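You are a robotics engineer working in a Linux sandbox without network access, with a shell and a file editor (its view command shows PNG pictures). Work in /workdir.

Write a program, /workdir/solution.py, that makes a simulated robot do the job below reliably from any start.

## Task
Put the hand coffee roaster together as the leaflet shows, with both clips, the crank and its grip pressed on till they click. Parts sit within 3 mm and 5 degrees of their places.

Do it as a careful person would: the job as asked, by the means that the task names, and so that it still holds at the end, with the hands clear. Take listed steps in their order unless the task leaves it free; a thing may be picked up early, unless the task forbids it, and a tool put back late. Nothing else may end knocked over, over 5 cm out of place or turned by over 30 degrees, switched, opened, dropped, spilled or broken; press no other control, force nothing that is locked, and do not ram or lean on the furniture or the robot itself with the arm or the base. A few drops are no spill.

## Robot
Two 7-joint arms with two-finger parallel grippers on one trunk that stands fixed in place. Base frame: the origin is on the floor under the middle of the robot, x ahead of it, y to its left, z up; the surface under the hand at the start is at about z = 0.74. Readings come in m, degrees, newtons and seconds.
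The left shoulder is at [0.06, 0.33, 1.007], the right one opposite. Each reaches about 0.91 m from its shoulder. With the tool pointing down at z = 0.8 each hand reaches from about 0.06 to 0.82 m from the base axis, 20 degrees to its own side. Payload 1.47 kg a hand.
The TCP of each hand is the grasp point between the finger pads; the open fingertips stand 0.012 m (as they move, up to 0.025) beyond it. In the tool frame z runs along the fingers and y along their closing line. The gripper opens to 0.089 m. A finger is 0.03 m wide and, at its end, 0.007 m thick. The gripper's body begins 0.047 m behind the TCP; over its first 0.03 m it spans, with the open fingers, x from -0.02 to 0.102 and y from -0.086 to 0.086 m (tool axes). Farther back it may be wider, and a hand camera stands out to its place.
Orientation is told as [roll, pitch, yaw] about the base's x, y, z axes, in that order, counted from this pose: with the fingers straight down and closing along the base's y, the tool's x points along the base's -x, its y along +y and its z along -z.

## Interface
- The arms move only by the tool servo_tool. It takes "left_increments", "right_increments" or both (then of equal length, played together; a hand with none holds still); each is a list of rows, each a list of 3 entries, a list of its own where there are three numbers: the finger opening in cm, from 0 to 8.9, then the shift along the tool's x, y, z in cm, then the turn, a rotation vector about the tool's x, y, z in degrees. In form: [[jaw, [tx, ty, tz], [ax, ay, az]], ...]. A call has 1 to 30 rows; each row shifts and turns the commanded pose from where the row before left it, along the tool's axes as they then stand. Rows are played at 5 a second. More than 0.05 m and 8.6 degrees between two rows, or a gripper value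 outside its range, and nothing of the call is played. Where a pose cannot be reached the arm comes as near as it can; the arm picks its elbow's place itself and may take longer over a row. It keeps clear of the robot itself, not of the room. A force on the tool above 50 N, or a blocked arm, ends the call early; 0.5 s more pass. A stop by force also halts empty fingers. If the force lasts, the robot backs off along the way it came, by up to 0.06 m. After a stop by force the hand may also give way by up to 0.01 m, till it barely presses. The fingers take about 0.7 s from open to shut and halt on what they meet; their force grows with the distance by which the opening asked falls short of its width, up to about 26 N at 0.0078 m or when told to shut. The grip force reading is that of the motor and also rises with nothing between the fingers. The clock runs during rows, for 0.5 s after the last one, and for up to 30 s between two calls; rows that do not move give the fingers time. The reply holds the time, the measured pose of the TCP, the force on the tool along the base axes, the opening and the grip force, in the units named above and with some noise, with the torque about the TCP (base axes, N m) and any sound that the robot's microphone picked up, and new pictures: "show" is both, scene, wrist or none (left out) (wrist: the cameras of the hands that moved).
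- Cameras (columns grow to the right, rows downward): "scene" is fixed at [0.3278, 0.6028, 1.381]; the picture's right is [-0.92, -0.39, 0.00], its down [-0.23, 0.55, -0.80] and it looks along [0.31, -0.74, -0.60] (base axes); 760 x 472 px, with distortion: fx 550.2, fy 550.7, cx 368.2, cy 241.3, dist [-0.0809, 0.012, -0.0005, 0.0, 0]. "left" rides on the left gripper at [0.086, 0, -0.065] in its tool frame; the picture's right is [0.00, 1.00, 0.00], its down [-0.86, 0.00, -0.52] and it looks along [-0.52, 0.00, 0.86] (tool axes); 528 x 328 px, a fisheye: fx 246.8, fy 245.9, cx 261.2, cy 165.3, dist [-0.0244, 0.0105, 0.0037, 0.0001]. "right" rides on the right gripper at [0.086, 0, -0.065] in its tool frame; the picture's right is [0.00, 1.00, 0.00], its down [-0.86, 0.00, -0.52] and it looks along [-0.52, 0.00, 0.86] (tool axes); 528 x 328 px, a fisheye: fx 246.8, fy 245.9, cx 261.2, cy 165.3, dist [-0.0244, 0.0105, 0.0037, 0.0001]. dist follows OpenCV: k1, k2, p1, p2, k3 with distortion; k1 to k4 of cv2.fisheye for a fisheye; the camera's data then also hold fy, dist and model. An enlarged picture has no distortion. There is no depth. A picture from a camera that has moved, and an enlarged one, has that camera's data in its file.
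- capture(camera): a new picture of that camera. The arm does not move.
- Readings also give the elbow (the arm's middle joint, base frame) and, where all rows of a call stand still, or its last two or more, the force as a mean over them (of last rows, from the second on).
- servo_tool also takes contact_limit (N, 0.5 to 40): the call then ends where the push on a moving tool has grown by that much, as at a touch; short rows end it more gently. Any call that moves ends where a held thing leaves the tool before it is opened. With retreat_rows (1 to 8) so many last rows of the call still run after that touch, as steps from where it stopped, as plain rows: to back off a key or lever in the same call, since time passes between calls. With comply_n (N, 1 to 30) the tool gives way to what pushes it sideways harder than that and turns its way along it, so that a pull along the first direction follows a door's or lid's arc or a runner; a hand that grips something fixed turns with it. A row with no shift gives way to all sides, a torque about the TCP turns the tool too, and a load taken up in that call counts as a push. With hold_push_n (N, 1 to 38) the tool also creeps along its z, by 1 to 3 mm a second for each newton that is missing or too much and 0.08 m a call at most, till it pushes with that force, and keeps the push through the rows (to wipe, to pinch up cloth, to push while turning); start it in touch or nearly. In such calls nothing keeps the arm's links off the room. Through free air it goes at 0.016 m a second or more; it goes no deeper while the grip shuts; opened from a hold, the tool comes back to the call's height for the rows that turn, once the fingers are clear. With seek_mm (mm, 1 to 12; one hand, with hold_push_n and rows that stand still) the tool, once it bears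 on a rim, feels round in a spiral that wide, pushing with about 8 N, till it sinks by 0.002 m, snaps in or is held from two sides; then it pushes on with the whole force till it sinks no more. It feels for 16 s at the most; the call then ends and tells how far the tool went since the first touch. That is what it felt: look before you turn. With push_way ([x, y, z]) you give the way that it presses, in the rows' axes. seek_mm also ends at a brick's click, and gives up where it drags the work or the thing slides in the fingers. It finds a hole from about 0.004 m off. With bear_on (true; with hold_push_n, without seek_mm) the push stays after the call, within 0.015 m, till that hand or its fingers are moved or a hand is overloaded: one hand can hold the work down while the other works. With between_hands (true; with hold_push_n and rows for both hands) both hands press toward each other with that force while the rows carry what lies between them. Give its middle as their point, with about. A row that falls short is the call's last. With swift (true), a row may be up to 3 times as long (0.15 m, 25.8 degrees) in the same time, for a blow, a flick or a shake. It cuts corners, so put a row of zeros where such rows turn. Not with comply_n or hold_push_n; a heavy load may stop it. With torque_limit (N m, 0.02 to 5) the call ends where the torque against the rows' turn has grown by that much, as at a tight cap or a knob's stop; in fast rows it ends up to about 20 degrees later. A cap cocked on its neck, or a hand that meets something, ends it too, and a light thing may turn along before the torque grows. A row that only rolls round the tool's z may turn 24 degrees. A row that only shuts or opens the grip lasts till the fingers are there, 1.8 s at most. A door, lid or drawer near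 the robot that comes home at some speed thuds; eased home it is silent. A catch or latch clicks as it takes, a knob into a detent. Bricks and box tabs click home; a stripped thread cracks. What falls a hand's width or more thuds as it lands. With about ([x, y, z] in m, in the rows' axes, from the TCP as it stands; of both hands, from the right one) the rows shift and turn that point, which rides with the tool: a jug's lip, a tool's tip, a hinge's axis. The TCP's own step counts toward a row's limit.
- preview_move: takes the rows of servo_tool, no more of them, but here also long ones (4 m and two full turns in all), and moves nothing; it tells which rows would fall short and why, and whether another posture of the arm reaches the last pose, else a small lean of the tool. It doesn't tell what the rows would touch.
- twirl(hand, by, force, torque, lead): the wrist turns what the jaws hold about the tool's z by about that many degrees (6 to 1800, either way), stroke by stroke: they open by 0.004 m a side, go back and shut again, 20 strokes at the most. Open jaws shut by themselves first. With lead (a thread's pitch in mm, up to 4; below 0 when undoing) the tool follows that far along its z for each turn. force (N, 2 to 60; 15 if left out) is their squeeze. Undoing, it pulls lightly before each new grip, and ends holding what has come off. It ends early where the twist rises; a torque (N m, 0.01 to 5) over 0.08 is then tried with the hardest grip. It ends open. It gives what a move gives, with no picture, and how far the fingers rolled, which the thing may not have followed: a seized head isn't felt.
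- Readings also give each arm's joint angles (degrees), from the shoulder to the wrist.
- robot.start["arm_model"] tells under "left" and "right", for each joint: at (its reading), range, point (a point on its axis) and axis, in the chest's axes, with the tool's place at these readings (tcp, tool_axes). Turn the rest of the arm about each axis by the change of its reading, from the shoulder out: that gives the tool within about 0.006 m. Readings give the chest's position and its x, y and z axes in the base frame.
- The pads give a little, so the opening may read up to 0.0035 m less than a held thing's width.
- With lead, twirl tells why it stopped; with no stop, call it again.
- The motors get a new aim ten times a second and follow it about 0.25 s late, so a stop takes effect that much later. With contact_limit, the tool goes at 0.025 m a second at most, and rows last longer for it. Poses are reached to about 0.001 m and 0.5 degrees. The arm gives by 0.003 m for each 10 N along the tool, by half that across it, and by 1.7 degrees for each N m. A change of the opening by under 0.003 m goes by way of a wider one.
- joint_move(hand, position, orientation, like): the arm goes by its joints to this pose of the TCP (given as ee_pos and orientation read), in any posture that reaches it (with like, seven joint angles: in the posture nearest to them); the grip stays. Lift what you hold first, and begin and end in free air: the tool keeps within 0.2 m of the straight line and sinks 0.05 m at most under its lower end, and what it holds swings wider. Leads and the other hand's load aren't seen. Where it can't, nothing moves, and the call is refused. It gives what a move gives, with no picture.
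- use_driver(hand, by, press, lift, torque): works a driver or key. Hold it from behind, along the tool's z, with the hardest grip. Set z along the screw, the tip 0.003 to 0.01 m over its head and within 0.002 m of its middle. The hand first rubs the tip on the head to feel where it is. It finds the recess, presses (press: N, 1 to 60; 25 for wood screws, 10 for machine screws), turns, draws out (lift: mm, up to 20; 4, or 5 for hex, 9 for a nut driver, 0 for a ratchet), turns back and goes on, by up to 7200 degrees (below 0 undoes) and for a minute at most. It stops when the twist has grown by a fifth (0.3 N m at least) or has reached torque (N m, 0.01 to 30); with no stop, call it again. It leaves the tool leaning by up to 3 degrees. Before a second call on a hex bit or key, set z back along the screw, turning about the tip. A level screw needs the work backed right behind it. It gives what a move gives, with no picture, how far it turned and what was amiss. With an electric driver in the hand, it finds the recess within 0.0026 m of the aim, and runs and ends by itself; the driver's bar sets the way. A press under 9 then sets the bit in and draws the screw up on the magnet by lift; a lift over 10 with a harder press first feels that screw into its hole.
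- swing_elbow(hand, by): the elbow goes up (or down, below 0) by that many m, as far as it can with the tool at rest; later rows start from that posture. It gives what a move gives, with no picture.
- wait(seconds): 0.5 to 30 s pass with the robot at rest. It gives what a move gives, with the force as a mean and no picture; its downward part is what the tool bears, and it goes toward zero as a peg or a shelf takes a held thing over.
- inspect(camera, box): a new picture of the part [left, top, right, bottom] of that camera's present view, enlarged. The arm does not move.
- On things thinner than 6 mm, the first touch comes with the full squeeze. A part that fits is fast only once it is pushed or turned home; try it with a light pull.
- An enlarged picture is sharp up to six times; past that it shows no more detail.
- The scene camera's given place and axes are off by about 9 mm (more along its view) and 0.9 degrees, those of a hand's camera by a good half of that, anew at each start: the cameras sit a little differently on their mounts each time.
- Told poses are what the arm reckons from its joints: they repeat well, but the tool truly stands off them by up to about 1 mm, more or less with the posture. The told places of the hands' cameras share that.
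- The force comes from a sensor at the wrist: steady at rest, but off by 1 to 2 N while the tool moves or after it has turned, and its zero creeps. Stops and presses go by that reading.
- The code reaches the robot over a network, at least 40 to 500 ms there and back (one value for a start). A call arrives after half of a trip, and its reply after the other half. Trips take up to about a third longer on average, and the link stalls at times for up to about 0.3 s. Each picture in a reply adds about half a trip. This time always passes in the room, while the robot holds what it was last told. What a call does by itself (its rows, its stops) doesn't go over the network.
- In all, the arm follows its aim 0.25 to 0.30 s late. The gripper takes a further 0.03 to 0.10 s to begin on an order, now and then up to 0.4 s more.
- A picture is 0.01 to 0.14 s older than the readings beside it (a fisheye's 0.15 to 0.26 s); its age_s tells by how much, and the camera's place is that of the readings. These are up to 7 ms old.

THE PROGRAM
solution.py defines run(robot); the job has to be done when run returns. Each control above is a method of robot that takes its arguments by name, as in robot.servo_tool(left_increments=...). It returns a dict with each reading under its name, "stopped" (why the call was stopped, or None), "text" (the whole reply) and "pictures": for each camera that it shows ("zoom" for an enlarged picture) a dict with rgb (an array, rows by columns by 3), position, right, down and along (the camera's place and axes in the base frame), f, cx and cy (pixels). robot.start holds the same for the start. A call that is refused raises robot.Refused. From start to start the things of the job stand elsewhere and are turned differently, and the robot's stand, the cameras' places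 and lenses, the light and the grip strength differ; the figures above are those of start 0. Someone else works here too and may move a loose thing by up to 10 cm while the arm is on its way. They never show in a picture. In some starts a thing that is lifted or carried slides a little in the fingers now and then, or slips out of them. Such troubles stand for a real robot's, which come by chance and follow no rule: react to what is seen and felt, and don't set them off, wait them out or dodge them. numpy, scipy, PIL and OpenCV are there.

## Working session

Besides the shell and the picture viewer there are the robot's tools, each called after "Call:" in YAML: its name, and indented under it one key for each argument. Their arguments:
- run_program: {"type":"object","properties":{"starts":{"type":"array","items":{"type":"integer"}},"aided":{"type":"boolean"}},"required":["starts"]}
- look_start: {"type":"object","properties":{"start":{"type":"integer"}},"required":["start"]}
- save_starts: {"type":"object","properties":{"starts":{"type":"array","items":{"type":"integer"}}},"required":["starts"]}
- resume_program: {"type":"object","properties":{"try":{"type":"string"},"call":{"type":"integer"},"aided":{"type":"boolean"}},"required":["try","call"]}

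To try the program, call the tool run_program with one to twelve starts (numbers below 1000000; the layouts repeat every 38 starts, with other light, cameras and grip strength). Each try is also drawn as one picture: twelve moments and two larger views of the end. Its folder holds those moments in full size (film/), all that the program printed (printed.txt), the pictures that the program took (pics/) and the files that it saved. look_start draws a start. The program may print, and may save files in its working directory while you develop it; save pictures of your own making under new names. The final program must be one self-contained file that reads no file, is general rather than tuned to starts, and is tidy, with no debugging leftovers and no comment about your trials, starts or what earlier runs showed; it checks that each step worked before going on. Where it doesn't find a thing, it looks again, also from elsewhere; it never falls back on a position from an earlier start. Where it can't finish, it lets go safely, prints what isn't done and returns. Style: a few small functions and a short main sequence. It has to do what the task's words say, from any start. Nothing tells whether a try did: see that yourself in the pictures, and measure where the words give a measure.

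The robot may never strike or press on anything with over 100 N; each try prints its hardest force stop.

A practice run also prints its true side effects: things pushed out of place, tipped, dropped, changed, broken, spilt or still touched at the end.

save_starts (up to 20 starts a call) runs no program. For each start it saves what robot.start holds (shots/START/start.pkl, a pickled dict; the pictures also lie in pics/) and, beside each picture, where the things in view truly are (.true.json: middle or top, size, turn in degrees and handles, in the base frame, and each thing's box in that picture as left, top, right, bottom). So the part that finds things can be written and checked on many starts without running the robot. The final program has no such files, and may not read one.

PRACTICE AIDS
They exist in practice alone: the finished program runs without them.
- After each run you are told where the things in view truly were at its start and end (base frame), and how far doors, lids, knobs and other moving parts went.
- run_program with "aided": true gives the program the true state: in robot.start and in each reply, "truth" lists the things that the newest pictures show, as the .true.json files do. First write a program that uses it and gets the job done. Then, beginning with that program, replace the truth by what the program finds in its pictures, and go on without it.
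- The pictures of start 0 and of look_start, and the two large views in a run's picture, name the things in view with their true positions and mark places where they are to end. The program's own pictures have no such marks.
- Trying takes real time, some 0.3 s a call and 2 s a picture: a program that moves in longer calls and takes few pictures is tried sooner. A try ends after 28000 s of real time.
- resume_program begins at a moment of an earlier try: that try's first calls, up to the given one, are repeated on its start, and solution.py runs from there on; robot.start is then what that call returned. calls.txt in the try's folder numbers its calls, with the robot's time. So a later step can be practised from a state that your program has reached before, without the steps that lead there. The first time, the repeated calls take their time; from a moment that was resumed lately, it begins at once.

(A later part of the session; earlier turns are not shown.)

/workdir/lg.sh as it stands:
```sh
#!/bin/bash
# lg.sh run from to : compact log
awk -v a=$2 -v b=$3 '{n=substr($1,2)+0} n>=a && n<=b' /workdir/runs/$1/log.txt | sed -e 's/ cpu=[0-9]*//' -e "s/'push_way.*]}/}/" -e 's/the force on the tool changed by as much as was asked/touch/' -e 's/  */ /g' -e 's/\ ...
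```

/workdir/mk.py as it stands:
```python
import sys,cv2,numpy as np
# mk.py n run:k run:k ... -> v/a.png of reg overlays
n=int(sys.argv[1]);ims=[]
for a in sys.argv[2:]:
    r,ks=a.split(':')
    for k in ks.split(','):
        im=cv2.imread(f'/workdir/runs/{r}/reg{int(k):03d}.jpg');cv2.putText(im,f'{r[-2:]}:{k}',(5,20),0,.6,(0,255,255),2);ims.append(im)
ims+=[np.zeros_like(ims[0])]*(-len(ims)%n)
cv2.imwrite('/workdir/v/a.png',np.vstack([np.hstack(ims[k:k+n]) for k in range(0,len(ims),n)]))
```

```bash
cd /workdir && W=170 ./lg.sh 020_start23 125 175 | grep -v "servo\|capture\|preview" | head -60; echo; grep -n "clip" runs/020_start23/log.txt | cut -c1-170 | tail -70; cat runs/020_start23/printed.txt | head -40
```

```text
[125 t=403] APP 54 find cradle 3 views 0.36 at [711.4 -318.2 769.4] up 1.00 moved [1.4 -0.6 -0.7]
[125 t=403] APP 55 find clip 16 views 0.44 at [659.6 319.7 748.6] up 1.00 moved [-0.4 -0.3 -0.3]
[125 t=403] APP 56 find clip 16 views 0.40 at [659.5 332.3 748.8] up 1.00 moved [-0.5 0.3 -0.1]
[125 t=403] APP 57 find clip 16 views 0.31 at [657.9 358.4 748.9] up 1.00 moved [-0.1 0.4 -0. ]
[125 t=403] APP 58 find clip 16 views 0.30 at [626.4 -203.9 748.1] up 1.00 moved [-1.6 0.1 -0.8]
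[132 t=435] APP 59 find clip 3 views 0.35 at [661.6 319.8 748.7] up 1.00 moved [2. 0.1 0.1]
[132 t=435] APP 60 find clip 3 views 0.31 at [661.6 330.7 748.9] up 1.00 moved [2.1 -1.7 0.1]
[139 t=456] APP 61 take_stock drum 3 views 0.43 at [711.7 -318.4 771.3] up 1.00 moved [0.3 -0.1 -0.7]
[139 t=456] stock base [475.9 -111.5 753.1] 116
[139 t=456] stock rack [691.2 102.3 749. ] -95
[139 t=456] stock wind shield [632.9 107.6 770.8] -95
[139 t=456] stock wind shield [670.8 104.1 770.8] -95
[139 t=456] stock stand [708.6 100.7 801. ] -95
[139 t=456] stock stand [746.4 97.2 801. ] -95
[139 t=456] stock chaff pan [630.2 -104.7 750.4] 145
[139 t=456] stock burner cup [418.2 172.8 754.2] 0
[139 t=456] stock wick [603.2 3.2 748.3] 0
[139 t=456] stock flame ring [504.7 175.3 746.2] 0
[139 t=456] stock snuffer lid [355.5 -72. 750.3] 0
[139 t=456] stock grip [591. -317.9 758.2] 0
[139 t=456] stock crank [450.3 -355.5 752.5] 23
[139 t=456] stock bearing block [540.5 -234.8 746.5] 99
[139 t=456] stock bearing block [494.3 -277.7 746.8] 21
[139 t=456] stock clip [670.5 -5.4 748.3] 85
[139 t=456] stock cradle [713.5 -309. 744.9] -103
[139 t=456] stock drum [711.7 -318.4 771.3] -103
[139 t=456] stock clip [661.6 319.8 748.7] 90
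[147 t=478] REG 62 calibrate_on_base base 1 moved [0.1 0.4 0.6 -0.1 0.2 -0. ] at [476.1 -111.1 753.6] sup 0.67
[147 t=478] REG 63 calibrate_on_base base 1 moved [1.3 1.4 0.6 0. 0.1 -0.1] at [477.2 -110.1 753.7] sup 0.72
[147 t=478] REG 64 calibrate_on_base base 1 moved [2.4 1.4 0.5 0.1 -0. -0.2] at [478.4 -110.2 753.5] sup 0.68
[147 t=478] REG 65 calibrate_on_base base 1 moved [2. -0.2 0.1 -0.2 -0.1 -0.1] at [478. -111.7 753.2] sup 0.75
[147 t=478] plan base left w 82.2 grasp [0. 0. 27. -0. -0. -180.] posture [531.2 46.2 -17.9]
[150 t=491] APP 66 confirm base 1 views 0.58 at [477.2 -111.3 754.2] up 1.00 moved [-0.2 -0.4 0.3]
[155 t=501] SETDOWN base [480. 10. 740.] tilt 0
[168 t=533] REG 67 calibrate_on_base base 1 moved [0.7 0.8 0.8 0.1 -0.1 0.2] at [480.7 10.8 754.8] sup 0.72
[168 t=533] REG 68 calibrate_on_base base 1 moved [1.1 -0.2 0.9 -0. 0.1 0.2] at [481.1 9.8 754.8] sup 0.81
[168 t=533] REG 69 calibrate_on_base base 1 moved [1.9 -0.2 0.5 0. 0.2 0.1] at [481.9 9.8 754.5] sup 0.73
[168 t=533] REG 70 calibrate_on_base base 1 moved [1.5 0.8 0.9 0.1 0.1 0.1] at [481.5 10.8 754.9] sup 0.75
[168 t=533] corr [[1.4, 5.85, -1.93, 0.07, -0.39, 0.43], [0.53, -2.89, 9.69, -0.38, -0.01, 0.18]] base [481.3 10.3 740. ] -99.95016094455887
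[168 t=533] ===== (0, 'chaff pan')
[168 t=533] plan chaff pan right w 58.0 grasp [0. 0. 36.6 0. -0. -0. ] posture [537.3 47.9 -57. ]
[171 t=544] APP 71 confirm chaff pan 1 views 0.47 at [631.7 -105. 750.5] up 1.00 moved [1.5 -0.3 0.1]

862:[758 t=2094 cpu=440]   APP 265 find clip 3 views 0.21 at [662.4 415.2 749. ] up 1.00 moved [ 0.  -0.3  0.1]
863:[758 t=2094 cpu=441]   APP 266 find_fallen clip 3 views 0.40 at [661.8 374.7 749.2] up 1.00 moved [-0.7  9.8 -0. ]
867:[764 t=2120 cpu=464]   RECOGNISED 267 clip 0.42 [661.2 378.7 749.2] tilt 0 1 guesses
868:[764 t=2120 cpu=464]   plan clip left w 44.0 grasp [  0.    8.   34.8  -0.   -0.  -90. ] posture [535.4  47.6  -4.8]
870:[766 t=2139 cpu=464]   APP 268 confirm clip 1 views 0.25 at [662.4 379.8 749.2] up 1.00 moved [1.2 1.2 0. ]
888:[785 t=2189 cpu=469]   LOCATE clip [662.4 379.8 749.2] true []
892:[791 t=2206 cpu=470]   APP 271 find_again clip 3 views 0.41 at [662.  389.9 749.3] up 1.00 moved [-0.4 10.1  0.1]
893:[791 t=2206 cpu=473]   APP 272 find clip 3 views 0.42 at [661.8 398.6 749. ] up 1.00 moved [-2.2 -1.4  0.1]
894:[791 t=2206 cpu=473]   APP 273 find clip 3 views 0.37 at [662.2 430.2 748.9] up 1.00 moved [2.2 2.2 0. ]
895:[791 t=2206 cpu=474]   APP 274 find clip 3 views 0.24 at [656.4 455.2 748.8] up 1.00 moved [ 0.4  1.2 -0.1]
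896:[791 t=2206 cpu=474]   APP 275 find clip 3 views 0.10 at [603.2 464.2 749. ] up 1.00 moved [-0.8  0.2  0.1]
897:[791 t=2206 cpu=474]   APP 276 find clip 3 views 0.00 at [656.2 476.8 748.9] up 1.00 moved [ 0.2  0.8 -0. ]
898:[791 t=2206 cpu=475]   APP 277 find clip 3 views 0.44 at [661.9 393.4 749. ] up 1.00 moved [-2.1  1.4  0.1]
899:[791 t=2206 cpu=475]   APP 278 find clip 3 views 0.13 at [571.  451.1 748.7] up 1.00 moved [ 1.  -0.9 -0.2]
900:[791 t=2206 cpu=476]   APP 279 find clip 3 views 0.20 at [721.2 391.4 748.9] up 1.00 moved [-0.8  1.4 -0. ]
901:[791 t=2206 cpu=476]   APP 280 find clip 3 views 0.36 at [491.  467.7 748.9] up 1.00 moved [ 1.   1.7 -0. ]
905:[797 t=2228 cpu=477]   APP 281 find clip 3 views 0.37 at [661.4 393.3 749.1] up 1.00 moved [-0.5 -0.   0.1]
906:[797 t=2228 cpu=478]   APP 282 find clip 3 views 0.34 at [661.4 398.5 749.1] up 1.00 moved [-0.4 -0.1  0.1]
910:[803 t=2243 cpu=478]   APP 283 find clip 3 views 0.23 at [662.2 429.2 749. ] up 1.00 moved [-0.1 -1.   0. ]
914:[809 t=2259 cpu=479]   APP 284 find clip 3 views 0.00 at [493.  465.9 748.9] up 1.00 moved [ 2.  -1.8  0. ]
915:[809 t=2259 cpu=480]   APP 285 find_fallen clip 3 views 0.41 at [662.  389.9 749.3] up 1.00 moved [-0.4 10.1  0.1]
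919:[815 t=2283 cpu=503]   RECOGNISED 286 clip 0.42 [661.3 393.  749.5] tilt 0 1 guesses
923:[821 t=2315 cpu=518]   RECOGNISED 287 clip 0.02 [721.5 280.6 794. ] tilt 93 0 guesses
927:[827 t=2346 cpu=533]   RECOGNISED 288 clip 0.19 [781.7 380.2 779.1] tilt 100 0 guesses
928:[827 t=2346 cpu=534]   plan clip left w 44.0 grasp [-0.  11.3 33.1 -7.9  7.9 89.8] posture [475.9  28.3  -7.1]
932:[831 t=2375 cpu=534]   APP 289 confirm clip 1 views 0.25 at [661.8 394.8 749.5] up 1.00 moved [ 0.4  1.8 -0. ]
950:[850 t=2425 cpu=539]   LOCATE clip [661.8 394.8 749.5] true []
954:[856 t=2443 cpu=540]   APP 292 find_again clip 3 views 0.40 at [661.  404.6 749.5] up 1.00 moved [-0.7  9.8  0. ]
955:[856 t=2443 cpu=542]   APP 293 find clip 3 views 0.44 at [660.9 409.1 749. ] up 1.00 moved [-1.1 -0.9  0.1]
956:[856 t=2443 cpu=543]   APP 294 find clip 3 views 0.39 at [660.2 425.2 749. ] up 1.00 moved [ 0.2 -0.8  0.1]
957:[856 t=2443 cpu=543]   APP 295 find clip 3 views 0.10 at [603.1 464.5 749. ] up 1.00 moved [-0.9  2.5  0.1]
958:[856 t=2443 cpu=544]   APP 296 find clip 3 views 0.19 at [580.9 450.1 748.8] up 1.00 moved [ 2.9 -1.9 -0.1]
959:[856 t=2443 cpu=544]   APP 297 find clip 3 views 0.31 at [472.4 309.9 748.9] up 1.00 moved [ 0.4 -0.1 -0. ]
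960:[856 t=2443 cpu=545]   APP 298 find clip 3 views 0.21 at [721.  390.2 748.9] up 1.00 moved [-1.   0.2  0. ]
961:[856 t=2443 cpu=545]   APP 299 find clip 3 views 0.22 at [653.9 470.3 748.9] up 1.00 moved [-2.1  0.3 -0. ]
962:[856 t=2443 cpu=545]   APP 300 find clip 3 views 0.00 at [472.5 441.3 748.9] up 1.00 moved [ 0.5 -0.7 -0. ]
963:[856 t=2443 cpu=546]   APP 301 find clip 3 views 0.22 at [495.3 447.6 748.9] up 1.00 moved [ 1.3 -0.4 -0. ]
967:[862 t=2465 cpu=547]   APP 302 find clip 3 views 0.37 at [660.6 408.7 749.1] up 1.00 moved [-0.3 -0.4  0.1]
968:[862 t=2465 cpu=547]   APP 303 find clip 3 views 0.33 at [659.9 425.6 749.1] up 1.00 moved [-0.2  0.4  0.1]
969:[862 t=2465 cpu=548]   APP 304 find_fallen clip 3 views 0.40 at [661.  404.6 749.5] up 1.00 moved [-0.7  9.8  0. ]
973:[868 t=2490 cpu=571]   RECOGNISED 305 clip 0.42 [660.5 408.2 749.4] tilt 0 1 guesses
974:[868 t=2490 cpu=572]   plan clip left w 44.0 grasp [-0.  11.7 35.1 -7.9  7.9 89.8] posture [476.4  28.6  -7. ]
976:[870 t=2510 cpu=572]   APP 306 confirm clip 1 views 0.25 at [660.9 408.7 749.4] up 1.00 moved [ 0.5  0.5 -0. ]
994:[889 t=2560 cpu=577]   LOCATE clip [660.9 408.7 749.4] true []
998:[895 t=2578 cpu=578]   APP 309 find_again clip 3 views 0.37 at [659.7 417.9 749.4] up 1.00 moved [-1.3  9.2  0. ]
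999:[895 t=2578 cpu=580]   APP 310 find clip 3 views 0.43 at [659.2 423.3 748.9] up 1.00 moved [-0.8 -0.7  0. ]
1000:[895 t=2578 cpu=581]   APP 311 find clip 3 views 0.36 at [657.5 444.3 748.9] up 1.00 moved [-0.5  0.3  0. ]
1001:[895 t=2578 cpu=581]   APP 312 find clip 3 views 0.35 at [656.7 462.2 748.9] up 1.00 moved [ 0.7 -3.8 -0. ]
1002:[895 t=2578 cpu=582]   APP 313 find clip 3 views 0.22 at [721.8 390.4 748.9] up 1.00 moved [-0.2  0.4  0. ]
1003:[895 t=2578 cpu=582]   APP 314 find clip 3 views 0.15 at [603.1 464.2 748.9] up 1.00 moved [ 1.1  0.2 -0. ]
1004:[895 t=2578 cpu=583]   APP 315 find clip 3 views 0.23 at [579.  450.3 748.8] up 1.00 moved [ 1.   0.3 -0.1]
1005:[895 t=2578 cpu=583]   APP 316 find clip 3 views 0.26 at [490.6 464.  748.9] up 1.00 moved [-3.4  2.  -0. ]
1006:[895 t=2578 cpu=583]   APP 317 find clip 3 views 0.25 at [472.8 309.3 748.9] up 1.00 moved [ 0.8  1.3 -0. ]
1007:[895 t=2578 cpu=584]   APP 318 find clip 3 views 0.20 at [484.2 468.9 748.9] up 1.00 moved [-1.8  2.9 -0. ]
1011:[901 t=2601 cpu=585]   APP 319 find clip 3 views 0.36 at [658.9 423.1 748.8] up 1.00 moved [-0.3 -0.2 -0.1]
1015:[907 t=2616 cpu=586]   APP 320 find clip 3 views 0.31 at [657.  440.6 749.6] up 1.00 moved [-0.5 -3.6  0.6]
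1016:[907 t=2616 cpu=586]   APP 321 find_fallen clip 3 views 0.37 at [659.7 417.9 749.4] up 1.00 moved [-1.3  9.2  0. ]
1020:[913 t=2639 cpu=607]   RECOGNISED 322 clip 0.42 [658.6 422.3 750. ] tilt 0 1 guesses
1024:[919 t=2665 cpu=622]   RECOGNISED 323 clip 0.23 [617.3 482.9 784.5] tilt 80 0 guesses
1028:[925 t=2695 cpu=636]   RECOGNISED 324 clip 0.18 [781.9 359.7 777.5] tilt 100 0 guesses
1029:[925 t=2695 cpu=641]   plan clip left w 15.7 grasp [ 0.   0.  29.4 -0.  -0.   0. ] posture [529.8  46.3 -93.9]
1031:[927 t=2717 cpu=641]   APP 325 confirm clip 1 views 0.24 at [657.5 421.4 750. ] up 1.00 moved [-1.1 -1.   0. ]
1048:[945 t=2761 cpu=647]   LOCATE clip [657.5 421.4 750. ] true []
1052:[951 t=2778 cpu=648]   APP 328 find_again clip 3 views 0.43 at [658.5 424.6 749.8] up 1.00 moved [ 1.   3.2 -0.1]
1053:[951 t=2778 cpu=652]   plan clip left w 15.7 grasp [ 0.  -0.  32.4 -0.  -0.   0. ] posture [530.1  46.7  85.5]
1055:[953 t=2788 cpu=653]   APP 329 confirm clip 1 views 0.18 at [657.3 426.8 749.9] up 1.00 moved [-1.2  2.2  0. ]
1072:[971 t=2832 cpu=658]   LOCATE clip [658.5 424.6 749.8] true []
1076:[977 t=2851 cpu=658]   APP 332 find_again clip 3 views 0.43 at [659.4 422.6 749.8] up 1.00 moved [ 0.9 -1.9 -0.1]
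1077:[977 t=2851 cpu=662]   plan clip left w 15.7 grasp [ 0.   0.  32.4 -0.  -0.   0. ] posture [530.7  46.8 -94.1]
1079:[979 t=2859 cpu=663]   APP 333 confirm clip 1 views 0.23 at [658.  419.5 749.7] up 1.00 moved [-1.4 -3.2 -0. ]
Trying again, as the stand stops 16 mm short of its seat.
Trying again, as the fingers hold 7 mm instead of 44 mm.
Trying again, as the fingers hold 7 mm instead of 44 mm.
Trying again, as the fingers hold 7 mm instead of 44 mm.
Trying again, as the fingers hold 7 mm instead of 44 mm.
Trying again, as the fingers hold 7 mm instead of 44 mm.
Trying again, as the fingers hold 7 mm instead of 44 mm.
Trying again, as the fingers hold 7 mm instead of 44 mm.
Trying again, as the fingers hold 7 mm instead of 16 mm.
Trying again, as the fingers hold 0 mm instead of 16 mm.
Stopped, as the fingers hold 7 mm instead of 16 mm. Not done: clip, clip, crank, grip
```

```bash
cd /workdir && python3 mk.py 3 020_start23:43,44,50 && cat src/c_view.py && cat src/b_parts.py
```

```text
# ---------------------------------------------------------------- pictures

def sample(image, pixels):
    grid = pixels.astype(np.float32).reshape(-1, 2)
    rows = np.pad(grid, ((0, -len(grid) % 512), (0, 0))).reshape(-1, 512, 2)
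    values = cv2.remap(image, rows, None, cv2.INTER_LINEAR)
    return values.reshape(-1, image.shape[2])[:len(grid)].reshape(*pixels.shape[:-1], -1)


def told_camera(picture):
    axes = np.array([picture['right'], picture['down'], picture['along']]).T
    return frame(1000 * np.array(picture['position']), Rotation.from_matrix(axes).as_matrix())


class View:
    """An enlarged picture of a hand's camera, with that camera's pose."""

    def __init__(self, picture, gap, correction):
        self.picture, self.f, self.centre = picture, picture['f'], np.array([picture['cx'], picture['cy']])
        self.size, self.limbs = picture['rgb'].shape[:2], limbs(told_camera(picture) @ inv(MOUNT), gap)
        self.correct(correction)

    @property
    def tone(self):
        return cv2.LUT(self.picture['rgb'], np.log(np.arange(256, dtype=np.float32) + 25))

    @property
    def warmth(self):
        return cv2.transform(self.tone, np.array([(1.0, 0, -1)]))

    def correct(self, correction):
        self.camera, self.drift = told_camera(self.picture) @ correction, np.eye(4)
        self.eye = self.camera[:3, 3]

    def anchor(self, motion):
        """Moves the camera so that things which it showed as moved by this motion are in their places."""
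        self.camera, self.drift = inv(motion) @ self.camera, inv(motion) @ self.drift
        self.eye = self.camera[:3, 3]

    def pixels(self, points):
        seen = (points - self.eye) @ self.camera[:3, :3]
        return self.f * seen[..., :2] / seen[..., 2:] + self.centre

    def shows(self, pixels, border=4):
        return ((pixels > border) & (pixels < np.array(self.size[::-1]) - 1 - border)).all(-1)

    def scale(self, point):
        """Pixels to a millimetre at this point."""
        return self.f / ((point - self.eye) @ self.camera[:3, 2])

    def trace(self, points, tangents):
        """Pixels of edge points and the edges' normals in the picture."""
        pixels = self.pixels(points)
        along = self.pixels(points + 0.1 * tangents) - pixels
        return pixels, unit(along[..., ::-1] * (1, -1))

    def edges(self, things, others=()):
        """Points and tangents of the things' edges, as far as the picture shows them."""
        points, tangents = outlines(things, self.eye, [*others, *self.limbs])
        shown = self.shows(self.pixels(points))
        return points[shown], tangents[shown]

    def mask(self, things):
        """An image that is one where these things are."""
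        mask = np.zeros(self.size, np.uint8)
        for corners in (apply(thing.pose, solid.corners) for thing in things for solid in thing.shape.solids):
            if ((corners - self.eye) @ self.camera[:3, 2]).min() > 5:
                cv2.fillConvexPoly(mask, cv2.convexHull(self.pixels(corners).round().astype(np.int32)), 1)
        return mask

    @lru_cache(10)
    def slopes(self, blur):
        return slope_products(self.tone, blur)

    def contrast(self, pixels, normals, blur):
        return across(sample(self.slopes(blur), pixels), normals[..., 0], normals[..., 1])


def slope_products(tone, blur):
    smooth = cv2.GaussianBlur(tone, (0, 0), blur)
    slopes = [cv2.Sobel(smooth, -1, *order) * blur / 8 for order in ((1, 0), (0, 1))]
    return np.dstack([cv2.transform(slopes[a] * slopes[b], np.full((1, 3), 1 / 3)) for a, b in ((0, 0), (0, 1), (1, 1))])


def across(products, nx, ny):
    """How strongly the colour changes along this normal, less how strongly it does square to it."""
    xx, xy, yy = np.moveaxis(products, -1, 0)
    power = np.maximum(xx * (nx * nx) + xy * (2 * nx * ny) + yy * (ny * ny), 0)
    return np.maximum(np.sqrt(power) - np.sqrt(np.maximum(xx + yy - power, 0)), 0)


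def saturate(contrast):
    return contrast ** 2 / (contrast ** 2 + 0.02 ** 2)


def nearest_edges(view, pixels, normals, reach):
    """For each point: the step along its normal to the likeliest edge, and that edge's weight."""
    steps = np.linspace(-2.5, 2.5, 2 * int(5 * reach) + 1) * reach
    profile = view.contrast(pixels[:, None] + normals[:, None] * steps[:, None], normals[:, None], 1.0)
    before, here, after = profile[:, :-2], profile[:, 1:-1], profile[:, 2:]
    merit = saturate(here) * (here >= before) * (here > after) * np.exp(-0.5 * (steps[1:-1] / reach) ** 2)
    k = np.arange(len(pixels)), merit.argmax(1)
    fine = 0.5 * (after[k] - before[k]) / np.maximum(2 * here[k] - before[k] - after[k], 1e-6)
    return steps[k[1] + 1] + fine.clip(-0.5, 0.5) * (steps[1] - steps[0]), merit[k]


def fit_edges(shots, motion, freedom, reaches=(4, 3, 2, 2, 1.5, 1.2)):
    """The numbers x for which motion(x, view) lays the outlines onto the edges in the views.

    shots holds (view, points, tangents); freedom tells how far each number is likely to stray
    from zero. Also gives the support: the share of the outlines that the pictures bear out.
    """
    freedom = np.array(freedom, float)
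    x, steps = np.zeros(len(freedom)), np.diag(freedom) * 1e-3
    for reach in reaches:
        matrix, pull, merits = np.eye(len(x)), -x / np.maximum(freedom, 1e-9), []
        for view, points, tangents in shots:
            pose = motion(x, view)
            pixels, normals = view.trace(apply(pose, points), tangents @ pose[:3, :3].T)
            miss, merit = nearest_edges(view, pixels, normals, reach)
            slopes = 1e3 * np.array([dot(view.pixels(apply(motion(x + s, view), points)) - pixels, normals)
                                     for s in steps])
            weighted = slopes * merit / (3 * reach) ** 2
            matrix, pull = matrix + weighted @ slopes.T, pull + weighted @ miss
            merits.append(merit)
        x += np.linalg.solve(matrix, pull) * freedom
    return x, np.concatenate(merits).mean()


def best_trial(shots, pivot, spread, steps):
    """Tries motions about the pivot on a grid, and gives the one that puts most outline on edges."""
    radius = max(norm(points - points.mean(0), axis=1).max() for _, points, _ in shots)
    steps = [*steps] + [np.degrees(steps[0] / radius)] * 3
    grid = np.array(list(product(*[np.linspace(-s, s, 2 * int(np.ceil(s / d)) + 1) for s, d in zip(spread, steps)])))
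    trials, score = pivot @ nudges(grid) @ inv(pivot), 0
    for view, points, tangents in shots:
        k = np.linspace(0, len(points) - 1, min(len(points), 200)).astype(int)
        blur = max(1.0, round(0.5 * steps[0] * view.scale(points.mean(0))))
        traces = (view.trace(apply(some, points[k]), tangents[k] @ some[:, :3, :3].swapaxes(1, 2)) for some in batches(trials, 200))
        score = score + np.concatenate([saturate(view.contrast(*trace, blur) / 2).sum(1) for trace in traces])
    return trials[np.argmax(score * (1 + 0.08 / (1 + ((3 * grid / np.maximum(spread, 1e-9)) ** 2).sum(1))))]


def register(views, things, others, spread, freedom, pivot=None):
    """The motion that takes these things to where the views show them, and its support.

    spread bounds the search and freedom the fit after it, as nudges of the pivot.
    """
    pivot = shift(*things[0].middle) if pivot is None else pivot
    facing = [view for view in views if view.shows(view.pixels(things[0].corners)).any()]
    shots = [shot for shot in ((view, *view.edges(things, others)) for view in facing) if len(shot[1]) > 30]
    if not shots:
        return np.eye(4), 0.0
    rough = best_trial(shots, pivot, spread, [max(spread[:3]) / 8 + 0.2] * 3)
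    x, support = fit_edges(shots, lambda x, _: rough @ pivot @ nudge(x) @ inv(pivot), freedom)
    return rough @ pivot @ nudge(x) @ inv(pivot), support


def distance_to(mask):
    return cv2.distanceTransform(1 - mask, cv2.DIST_L2, 3)


def likeness(view, thing, others):
    """How well the view bears out the thing, by its outline, by the lack of other edges and by its colour; and a weight."""
    pixels, normals = view.trace(*view.edges([thing], others))
    off_fingers = distance_to(view.mask(view.limbs))[tuple(pixels.astype(int).T[::-1])] > view.f / 100
    pixels, normals = pixels[off_fingers], normals[off_fingers]
    if len(pixels) < 30:
        return 0.0, 0
    body, drawn, scale = view.mask([thing]), np.zeros(view.warmth.shape, np.uint8), view.scale(thing.middle)
    outside, inside = distance_to(body) / scale, distance_to(1 - body) / scale
    drawn[tuple(pixels.round().astype(int).T[::-1])] = 1
    clear, stray = view.mask([*others, *view.limbs]) == 0, distance_to(drawn) > max(2.5, scale)
    power = np.minimum(view.slopes(1.0)[..., ::2].sum(-1), 0.004) * (outside < 5) * (inside < 3)
    explained = power[~stray].sum() / power[~stray | clear].sum()
    own, around = [view.warmth[clear & zone] for zone in (inside > 1, (outside > 2) & (outside < 8))]
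    (low, high), colour = thing.shape.colour, 1.0
    if min(len(own), len(around)) > 30 and thing.holder is None:
        colour = np.interp(np.median(own) - np.median(around), (low - 0.6 * abs(low), low, high, high + 0.1), (0, 1, 1, 0))
    return nearest_edges(view, pixels, normals, 1.2)[1].mean() * np.sqrt(explained) * colour, len(pixels)


# ---------------------------------------------------------------- the kit

# Colours: by how much, at least and at most, a part is warmer (red over blue) than the table around it.
ANY, NEUTRAL, WARM = (-9, 9), (0.06, 0.35), (0.25, 9)


class Part(Shape):
    """A kind of part.

    turns: in how many turns about its z it is the same. pinches: where the fingers can take it, as
    (a pose whose y is the closing line, width). load: the (part, pose) pairs that it holds at first.
    flips: other motions after which its model is the same.
    """

    def __init__(self, name, colour, turns, pinches, solids, load=(), flips=()):
        super().__init__(*solids)
        self.name, self.colour, self.pinches, self.load, self.flips = name, colour, pinches, load, [np.eye(4), *flips]
        self.round = turns > 2
        self.symmetries = np.array([turn(z=360 * k / turns) for k in range(turns)])

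    @lru_cache
    def laden(self, *load):
        """This part and the (part, place) pairs that it holds, as one part; places as the six numbers of nudge()."""
        solids = [solid.moved(nudge(place)) for part, place in load for solid in part.solids]
        return Part(self.name, self.colour, 1, [], [*self.solids, *solids]) if load else self


ROUND, ACROSS, OUTWARD, ENDWISE = 24, turn(z=90), turn(y=90), turn(x=90)
BASE = Part('base', ANY, 1, [(shift(z=18), 82.2)],
            [box(158.6, 93, (0.5, 10)),
             *mirrored(box((52.7, 57.3), 82.2, (10, 27.4)), box((66.5, 70.9), 82.2, (10, 27.4)), x=True),
             *mirrored(box((57.3, 66.5), (36.6, 41.1), (10, 27.4)), x=True, y=True),
             *mirrored(box(105.4, (30.1, 33.4), (10, 21.6)), box(105.4, (37.4, 41.1), (10, 21.6)), y=True)])
PAN = Part('chaff pan', ANY, 2, [(shift(z=19), 58), (shift(50, 0, 19) @ ACROSS, 2.5)],
           [Solid(box(102.2, 57.6, (0, 22)).corners, box(97.2, 52.6, (4, 22)).corners), disc(51.4, 4, 9.8, bore=47.6)])
CUP = Part('burner cup', WARM, ROUND, [(shift(z=25), 44)], [disc(44, 0, 28, bore=38, floor=3)])
WICK = Part('wick', NEUTRAL, ROUND, [(shift(z=14), 32.8)], [lathed((30.6, 0), (32.8, 2.4), (32.8, 17))])
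RING = Part('flame ring', NEUTRAL, ROUND, [(shift(z=12), 43.8)],
            [disc(34.5, 0, 6, bore=25), disc(43.8, 6, 14, bore=25)])
LID = Part('snuffer lid', WARM, ROUND, [(shift(z=18.5), 15.9), (shift(z=7.5), 29.8)],
           [disc(22.6, 0, 6), disc(29.8, 6, 9), disc(11.2, 9, 12), disc(15.9, 12, 20.8)])
STAND = Part('stand', WARM, 2, [(shift(z=109), 8), (shift(z=105) @ ACROSS, 43.6), (shift(z=32) @ ACROSS, 72)],
             [plate([(-36, 0), (36, 0), (36, 40.4), (21.8, 88), (-21.8, 88), (-36, 40.4)], 8),
              *mirrored(box((10.4, 21.8), 8, (88, 112)), x=True)])
SHIELD = Part('wind shield', WARM, 2, [(shift(z=49), 3), (shift(34, 0, 25.8) @ ENDWISE, 51.6)],
              [box(104, 3, (0, 51.6)), *[disc(5.8, -1.5, 1.5).moved(shift(x, 0, 25.8) @ ENDWISE) for x in range(-40, 41, 16)]],
              flips=[shift(z=51.6) @ turn(x=180)])
BEARING = Part('bearing block', WARM, 2, [(shift(z=12.5), 15), (shift(z=12.5) @ ACROSS, 29.6)],
               [box(20, 14.8, (0, 4.5)),
                *mirrored(plate([(4.9, 4.5), (10, 4.5), (10, 15.1), (6, 15.1), (4.9, 11.1)], 14.8), x=True),
                *mirrored(box((10, 14.6), (4.8, 7.4), (0, 15.1)), x=True, y=True)])
DRUM = Part('drum', ANY, 1, [(turn(x=roll), 56) for roll in (0, -15, 15, -30, 30)],
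            [s.moved(turn(y=90)) for s in (disc(56, -48, 48), disc(16, -53, 53), disc(7.8, -73, 72.5),
                                           disc(13, 72.5, 78.7), lathed((6.8, 78.7), (6.8, 90), (4.2, 92)))],
            flips=[turn(x=roll) for roll in range(360)])
CLIP = Part('clip', NEUTRAL, 2, [(shift(z=15) @ ACROSS, 44), (shift(z=15), 15.7)],
            [box(43.6, 15.5, (8.9, 17.8)),
             *mirrored(plate([(4.5, 8.9), (7.75, 8.9), (7.75, 1.6), (5.6, 0), (4.5, 1.6)], 43.6).moved(ACROSS), y=True)])
CRANK = Part('crank', NEUTRAL, 1, [(shift(z=11), 20), (shift(z=11) @ ACROSS, 20), (shift(17.6, 0, 3) @ ACROSS, 55)],
             [disc(19.8, 0, 13.5, bore=7.6), box((9, 45.2), 13.1, (0, 6.2)),
              lathed((7, 6.2), (7, 24.5), (5, 26.3)).moved(shift(38))])
GRIP = Part('grip', WARM, ROUND, [(shift(z=30), 22), (shift(z=14), 22)],
            [disc(17, 0, 8.2), lathed((17, 8.2), (22, 12), (22, 32.6), (15, 36.5))])
RACK = Part('rack', WARM, 1, [],
            [box(110, (-69, 72), (0, 6)),
             *[box(110, ys, (6, 20)) for ys in ((-69, -59), (-55, -21), (-17, 14.5), (23.5, 52.5), (61.5, 72))]],
            load=[(part, shift(0, y, 6)) for part, y in ((SHIELD, -57), (SHIELD, -19), (STAND, 19), (STAND, 57))])
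CRADLE = Part('cradle', ANY, 1, [], mirrored(box(88, (21, 30), (0, 12)), y=True), load=[(DRUM, shift(z=33))])
KIT = (BASE, RACK, CRADLE, PAN, CUP, WICK, RING, LID, GRIP, CRANK, BEARING, BEARING, CLIP, CLIP)


# ---------------------------------------------------------------- the gripper

def rounded(half_width, far, corner, ys):
    arc = np.radians(np.linspace(0, 90, 6))
    return Solid([(side * (half_width - corner + corner * np.cos(a)), y, z + way * corner * np.sin(a))
                  for side in (1, -1) for way, z in ((1, far - corner), (-1, corner - 39.4))
                  for a in arc for y in ys])


FINGER = Shape(rounded(14.65, -2.05, 3, (0, 2.08)), rounded(15.2, 0, 4, (2.08, 7.23)))
KNUCKLE = Shape(Solid([(x, y, z) for x in (-12, 12) for y, z in ((7, -14), (15, -40), (42, -58), (2, -58))]))
PALM = Shape(box(46, 110, (-150, -47)))
MOUNT = frame((86, 0, -65), Rotation.from_matrix([[0, -.8563, -.5165], [1, 0, 0], [0, -.5165, .8563]]).as_matrix())


def fingertip(gap):
    """How far the fingertips stand beyond the TCP at this opening."""
    return np.sqrt(55 ** 2 - (gap / 2 - 8.9) ** 2) - 28.6


def limbs(tool, gap):
    """The two fingers, their knuckles and the palm."""
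    sides = [tool @ turn(z=side) @ shift(0, gap / 2, fingertip(gap)) for side in (0, 180)]
    return [*[Thing(shape, side) for shape in (FINGER, KNUCKLE) for side in sides], Thing(PALM, tool)]


def lattice(xs, ys, zs, step):
    """Points on the faces of a box."""
    ticks = [np.linspace(low, high, int((high - low) / step) + 2) for low, high in (xs, ys, zs)]
    points = np.array(list(product(*ticks)))
    return points[((points == points.min(0)) | (points == points.max(0))).any(1)]


@lru_cache
def gripper(width, opening):
    """Points on the hand, in its own frame, that bound it while it shuts from this opening to this width."""
    finger = np.r_[lattice((-15.2, 15.2), (0, 1), (-39, 0), 5), lattice((-15.2, 15.2), (0, 1), (-58, -46), 8)]
    outside = opening / 2 + np.interp(finger[:, 2], (-58, -39, -14, 0), (42, 16, 7.3, 7.3))
    finger[:, 1] = width / 2 + finger[:, 1] * (outside - width / 2)
    finger[:, 2] += fingertip(width)
    links = max(opening / 2 + 44, 60)
    return np.concatenate([finger, finger * (1, -1, 1),
                           lattice((-23, 23), (-links, links), (-77, -45), 12),
                           lattice((58, 107), (-28, 28), (-92, -44), 10),
                           lattice((-40, 60), (-62, 62), (-150, -77), 20),
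                           lattice((-50, 50), (-50, 50), (-290, -150), 26)]).astype(np.float32)
```

View /workdir/v/a.png

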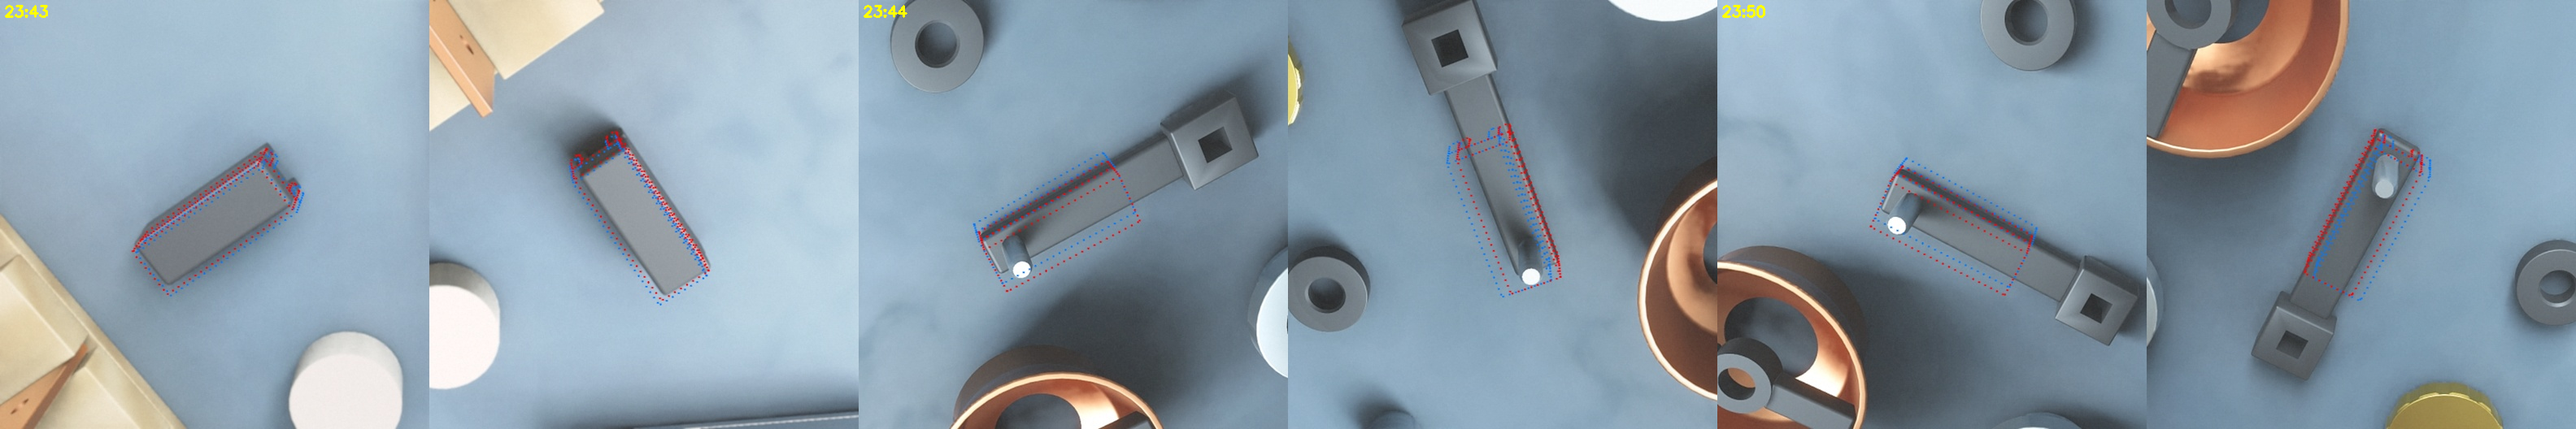

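```bash
cd /workdir && cat dev2.py | head -70; sed -n 1,140p src/z_dev.py; nproc; free -g
```

```text
import pickle,glob,time,json,os
for f in sorted(glob.glob('/workdir/src/[a-h]_*.py')): exec(compile(open(f).read(),f,'exec'))
from mont import mont
np.set_printoptions(precision=2,suppress=True,linewidth=170)
def draw(view,things,others=(),s=1,gamma=.7,color=(0,0,255),im=None):
    if im is None: im=cv2.resize((255*(view.picture['rgb'][...,::-1]/255.)**gamma).astype(np.uint8),None,fx=s,fy=s,interpolation=cv2.INTER_CUBIC)
    if things:
        p,t=view.edges(things,others)
        for u in (view.pixels(p)+.5)*s-.5: cv2.circle(im,tuple(int(round(a*16)) for a in u),10,color,-1,cv2.LINE_AA,4)
    return im
NAMES={'base':BASE,'pan':PAN,'cup':CUP,'wick':WICK,'flame':RING,'lid':LID,'stand':STAND,'shield':SHIELD,'bearing':BEARING,'steel drum':DRUM,'keeper clip':CLIP,'roaster crank':CRANK}
def as_thing(t):
    k=[k for k in NAMES if k in t['name']]
    if not k or 'mill' in t['name']: return None
    p=NAMES[k[0]];c=1000*np.array(t['centre']);return Thing(p,shift(c[0],c[1],740+{STAND:6,SHIELD:6,DRUM:33}.get(p,0))@turn(z=t['yaw']+90*(p is DRUM))@shift(-p.middle[0]))
def truth(s):
    out={}
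    for f in glob.glob(f'/workdir/shots/{s}/pics/*.true.json'):
        for t in json.load(open(f))['things']:
            if as_thing(t): out[(t['name'],tuple(t['centre']))]=as_thing(t)
    return list(out.values())
def tiles(j,s):
    g,C=pickle.load(open('/workdir/fing2.pkl','rb'));L=pickle.load(open(f'/workdir/runs/007_start{s}/log.pkl','rb'))
    return [View(l['pic'],1000*l['gap'],nudge(C[2*j+(l['side']=='right')])) for l in L if l['name']=='tile']
PARTS={p.name:p for p in (*KIT,STAND,SHIELD,DRUM)}
def load_views(run,keep=lambda d:True):
    out=[];f=open(f'/workdir/runs/{run}/views.pkl','rb')
    while True:
        try: d=pickle.load(f)
        except EOFError: return out
        if not keep(d): continue
        pic=dict(d['pic']);pic['rgb']=cv2.imdecode(pic['rgb'],1)
        v=View(pic,d['gap'],d['correction']);v.run=run;v.n,v.who,v.side,v.gap,v.grasp=d['n'],d['who'],d['side'],d['gap'],d['grasp']
        v.things=[Thing(PARTS[n],p) for n,p,_ in d['things']]
        for t,(_,_,h) in zip(v.things,d['things']): t.holder=None if h is None else v.things[h]
        v.held=None if d['held'] is None else v.things[d['held']]
        v.truth=d.get("truth");v.tag=d.get("tag");out.append(v)
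def load_state(run,k=0):
    return pickle.load(open(sorted(glob.glob(f'/workdir/runs/{run}/state*.pkl'))[k],'rb'))
def grid(ims,n=3,path='/workdir/v/a.png'):
    ims=list(ims);ims+=[np.zeros_like(ims[0])]*(-len(ims)%n)
    cv2.imwrite(path,np.vstack([np.hstack(ims[k:k+n]) for k in range(0,len(ims),n)]))


# ================================================================ DEV ONLY
import pickle, time, sys, os, traceback, io
np.set_printoptions(precision=1, suppress=True, linewidth=200)
_LOG = open('log.txt', 'w')
_S = {'n': 0, 'v': 0, 't': 0.0, 'truth': {}, 'bench': None}


def _log(*a):
    print(f"[{_S['n']} t={_S['t']:.0f} cpu={time.process_time():.0f}]", *a, file=_LOG, flush=True)


def _dropping(robot, kw):
    """Practice only: opens the fingers in mid-air after so many rows, to try the recovery."""
    key, left = _S['drop']
    rows = kw.get(key)
    if not rows or rows[0][0] > 0 or 'contact_limit' in kw:
        _S['drop'] = None if rows else _S['drop']
        return robot.servo_tool(**kw)
    if left >= len(rows):
        _S['drop'] = key, left - len(rows)
        return robot.servo_tool(**kw)
    _S['drop'] = None
    hand = _S['bench'].hands[key[0] == 'r']
    rows = [[min(hand.width / 10 + 0.8, 8.9) if k >= left else 0, *row[1:]] for k, row in enumerate(rows[:left + 2])]
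    robot.servo_tool(**{key: rows})
    reply = dict(robot.servo_tool(**{key: [[0, [0, 0, 0], [0, 0, 0]]] * 2}))
    reply['stopped'] = 'dropped for practice'
    _log('  DROPPED FOR PRACTICE')
    return reply


class _Proxy:
    def __init__(self, robot):
        self._r, self.start, self.Refused = robot, robot.start, robot.Refused
        self._truth(robot.start)
        if _RESUME:
            number = _RESUME.split('start')[1].split('/')[0]
            self.start = {**robot.start, 'pictures': pickle.load(open(f'/workdir/shots/{number}/start.pkl', 'rb'))['pictures']}

    def _truth(self, reply):
        _S['now'] = reply.get('truth') or _S.get('now')
        for t in reply.get('truth') or []:
            _S['truth'].setdefault(t['name'], []).append((_S['n'], t['centre'], t.get('yaw'), t.get('tilt')))

    def __getattr__(self, name):
        def call(**kw):
            try:
                reply = _dropping(self._r, kw) if name == 'servo_tool' and _S.get('drop') else getattr(self._r, name)(**kw)
            except Exception as e:
                _S['n'] += 1
                _log(name, 'EXC', repr(e))
                raise
            _S['n'] += 1
            _S['t'] = reply.get('time_s', _S['t'])
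            self._truth(reply)
            side = 'left' if 'left_increments' in kw or kw.get('hand') == 'left' or kw.get('camera') == 'left' else 'right'
            opts = {k: v for k, v in kw.items() if 'increments' not in k and k not in ('like', 'position', 'orientation')}
            if name != 'inspect':
                rows = kw.get(f'{side}_increments') or []
                g = lambda k: np.array(reply.get(f'{side}_{k}'))
                extra = [l for l in reply['text'].split('\n') if l and not l.startswith(('left_', 'right_', 'time_s', 'chest', 'truth'))]
                extra = [l.replace('the commanded pose', '#').split('#')[0] for l in extra if 'joints allow' not in l]
                _S.setdefault('calls', []).append((_S['n'], name, side, rows, opts, reply['stopped'], g('ee_pos'), g('orientation')))
                _log(name[:5], side[0], len(rows), opts or '', 'p', 1000 * g('ee_pos'), g('orientation'), 'F', g('ft_force'),
                     'gap %.1f' % (1000 * g('finger_gap')), g('finger_force'), 'q', g('joint angles').round(), 'STOP' if reply['stopped'] else '', ' | '.join(extra)[:400])
            return reply
        return call


def _overlay(view, things, others, motion):
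    im = (255 * (view.picture['rgb'][..., ::-1] / 255.) ** 0.7).astype(np.uint8).copy()
    for ts, colour in ((things, (255, 120, 0)), ([t.moved(motion) for t in things], (0, 0, 255))):
        p, _ = view.edges(ts, [o for o in others if o not in things])
        for u in view.pixels(p)[::2]:
            cv2.circle(im, tuple(int(round(a * 16)) for a in u), 9, colour, -1, cv2.LINE_AA, 4)
    return im


_register = register


def register(views, things, others, spread, freedom, pivot=None):
    motion, support = _register(views, things, others, spread, freedom, pivot)
    who = sys._getframe(1).f_code.co_name
    if who == 'is_missed' and 0 < support < 0.36 or who in ('seen_grasp', 'check_seated', 'recentre', 'calibrate_on_base') or who == 'tie' and len(views) > 1:
        _S['v'] += 1
        piv = shift(*things[0].middle)
        if views:
            _log('  REG', _S['v'], who, things[0].shape.name, len(things), 'moved', offset(inv(piv) @ motion @ piv), 'at', apply(motion, things[0].middle), 'sup %.2f' % support)
            cv2.imwrite(f"reg{_S['v']:03d}.jpg", np.hstack([cv2.resize(_overlay(v, things, others, motion), (528, 528)) for v in views[:2]]))
    return motion, support


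_look = Hand.look
_VIEWS = open('views.pkl', 'wb')


def _look2(self, point, radius):
    view = _look(self, point, radius)
    pic = dict(view.picture)
    pic['rgb'] = cv2.imencode('.png', pic['rgb'])[1]
    b = _S['bench']
    pickle.dump(dict(n=_S['n'], who=sys._getframe(1).f_code.co_name, side=self.side, pic=pic, gap=self.gap, correction=self.correction, grasp=self.grasp,
                     held=b.things.index(self.held) if self.held in b.things else None, truth=_S['now'], tag=_S.get('tag'),
                     things=[(t.shape.name, t.pose.copy(), b.things.index(t.holder) if t.holder else None) for t in b.things]), _VIEWS)
    _VIEWS.flush()
    return view


Hand.look = _look2
_bench_init = Bench.__init__


def _bench_init2(self, robot):
    _bench_init(self, robot)
    _S['bench'] = self


Bench.__init__ = _bench_init2
_PARTS = {p.name: p for p in (*KIT, STAND, SHIELD, DRUM)}


def _snapshot(tag):
    _S['dropped'] = False
    b = _S['bench']
    state = dict(things=[(t.shape.name, t.pose, b.things.index(t.holder) if t.holder else None) for t in b.things], astray=[t.astray for t in b.things], ground=b.ground.astype(np.float16), table=b.table,
                 corr=[h.correction for h in b.hands], opening=[h.opening for h in b.hands], n=_S['n'], tag=tag)
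    pickle.dump(state, open(f"state{_S['n']:04d}.pkl", 'wb'))
    _log('=====', tag)


def _restore(robot, path):
    state, b = pickle.load(open(path, 'rb')), Bench(robot)
    b.things = [Thing(_PARTS[n], p) for n, p, _ in state['things']]
    for t, (_, _, h) in zip(b.things, state['things']):
        t.holder = None if h is None else b.things[h]
    for t, a in zip(b.things, state['astray']):
        t.astray = a
2
               total        used        free      shared  buff/cache   available
Mem:               3           0           2           0           0           3
Swap:              0           0           0
```

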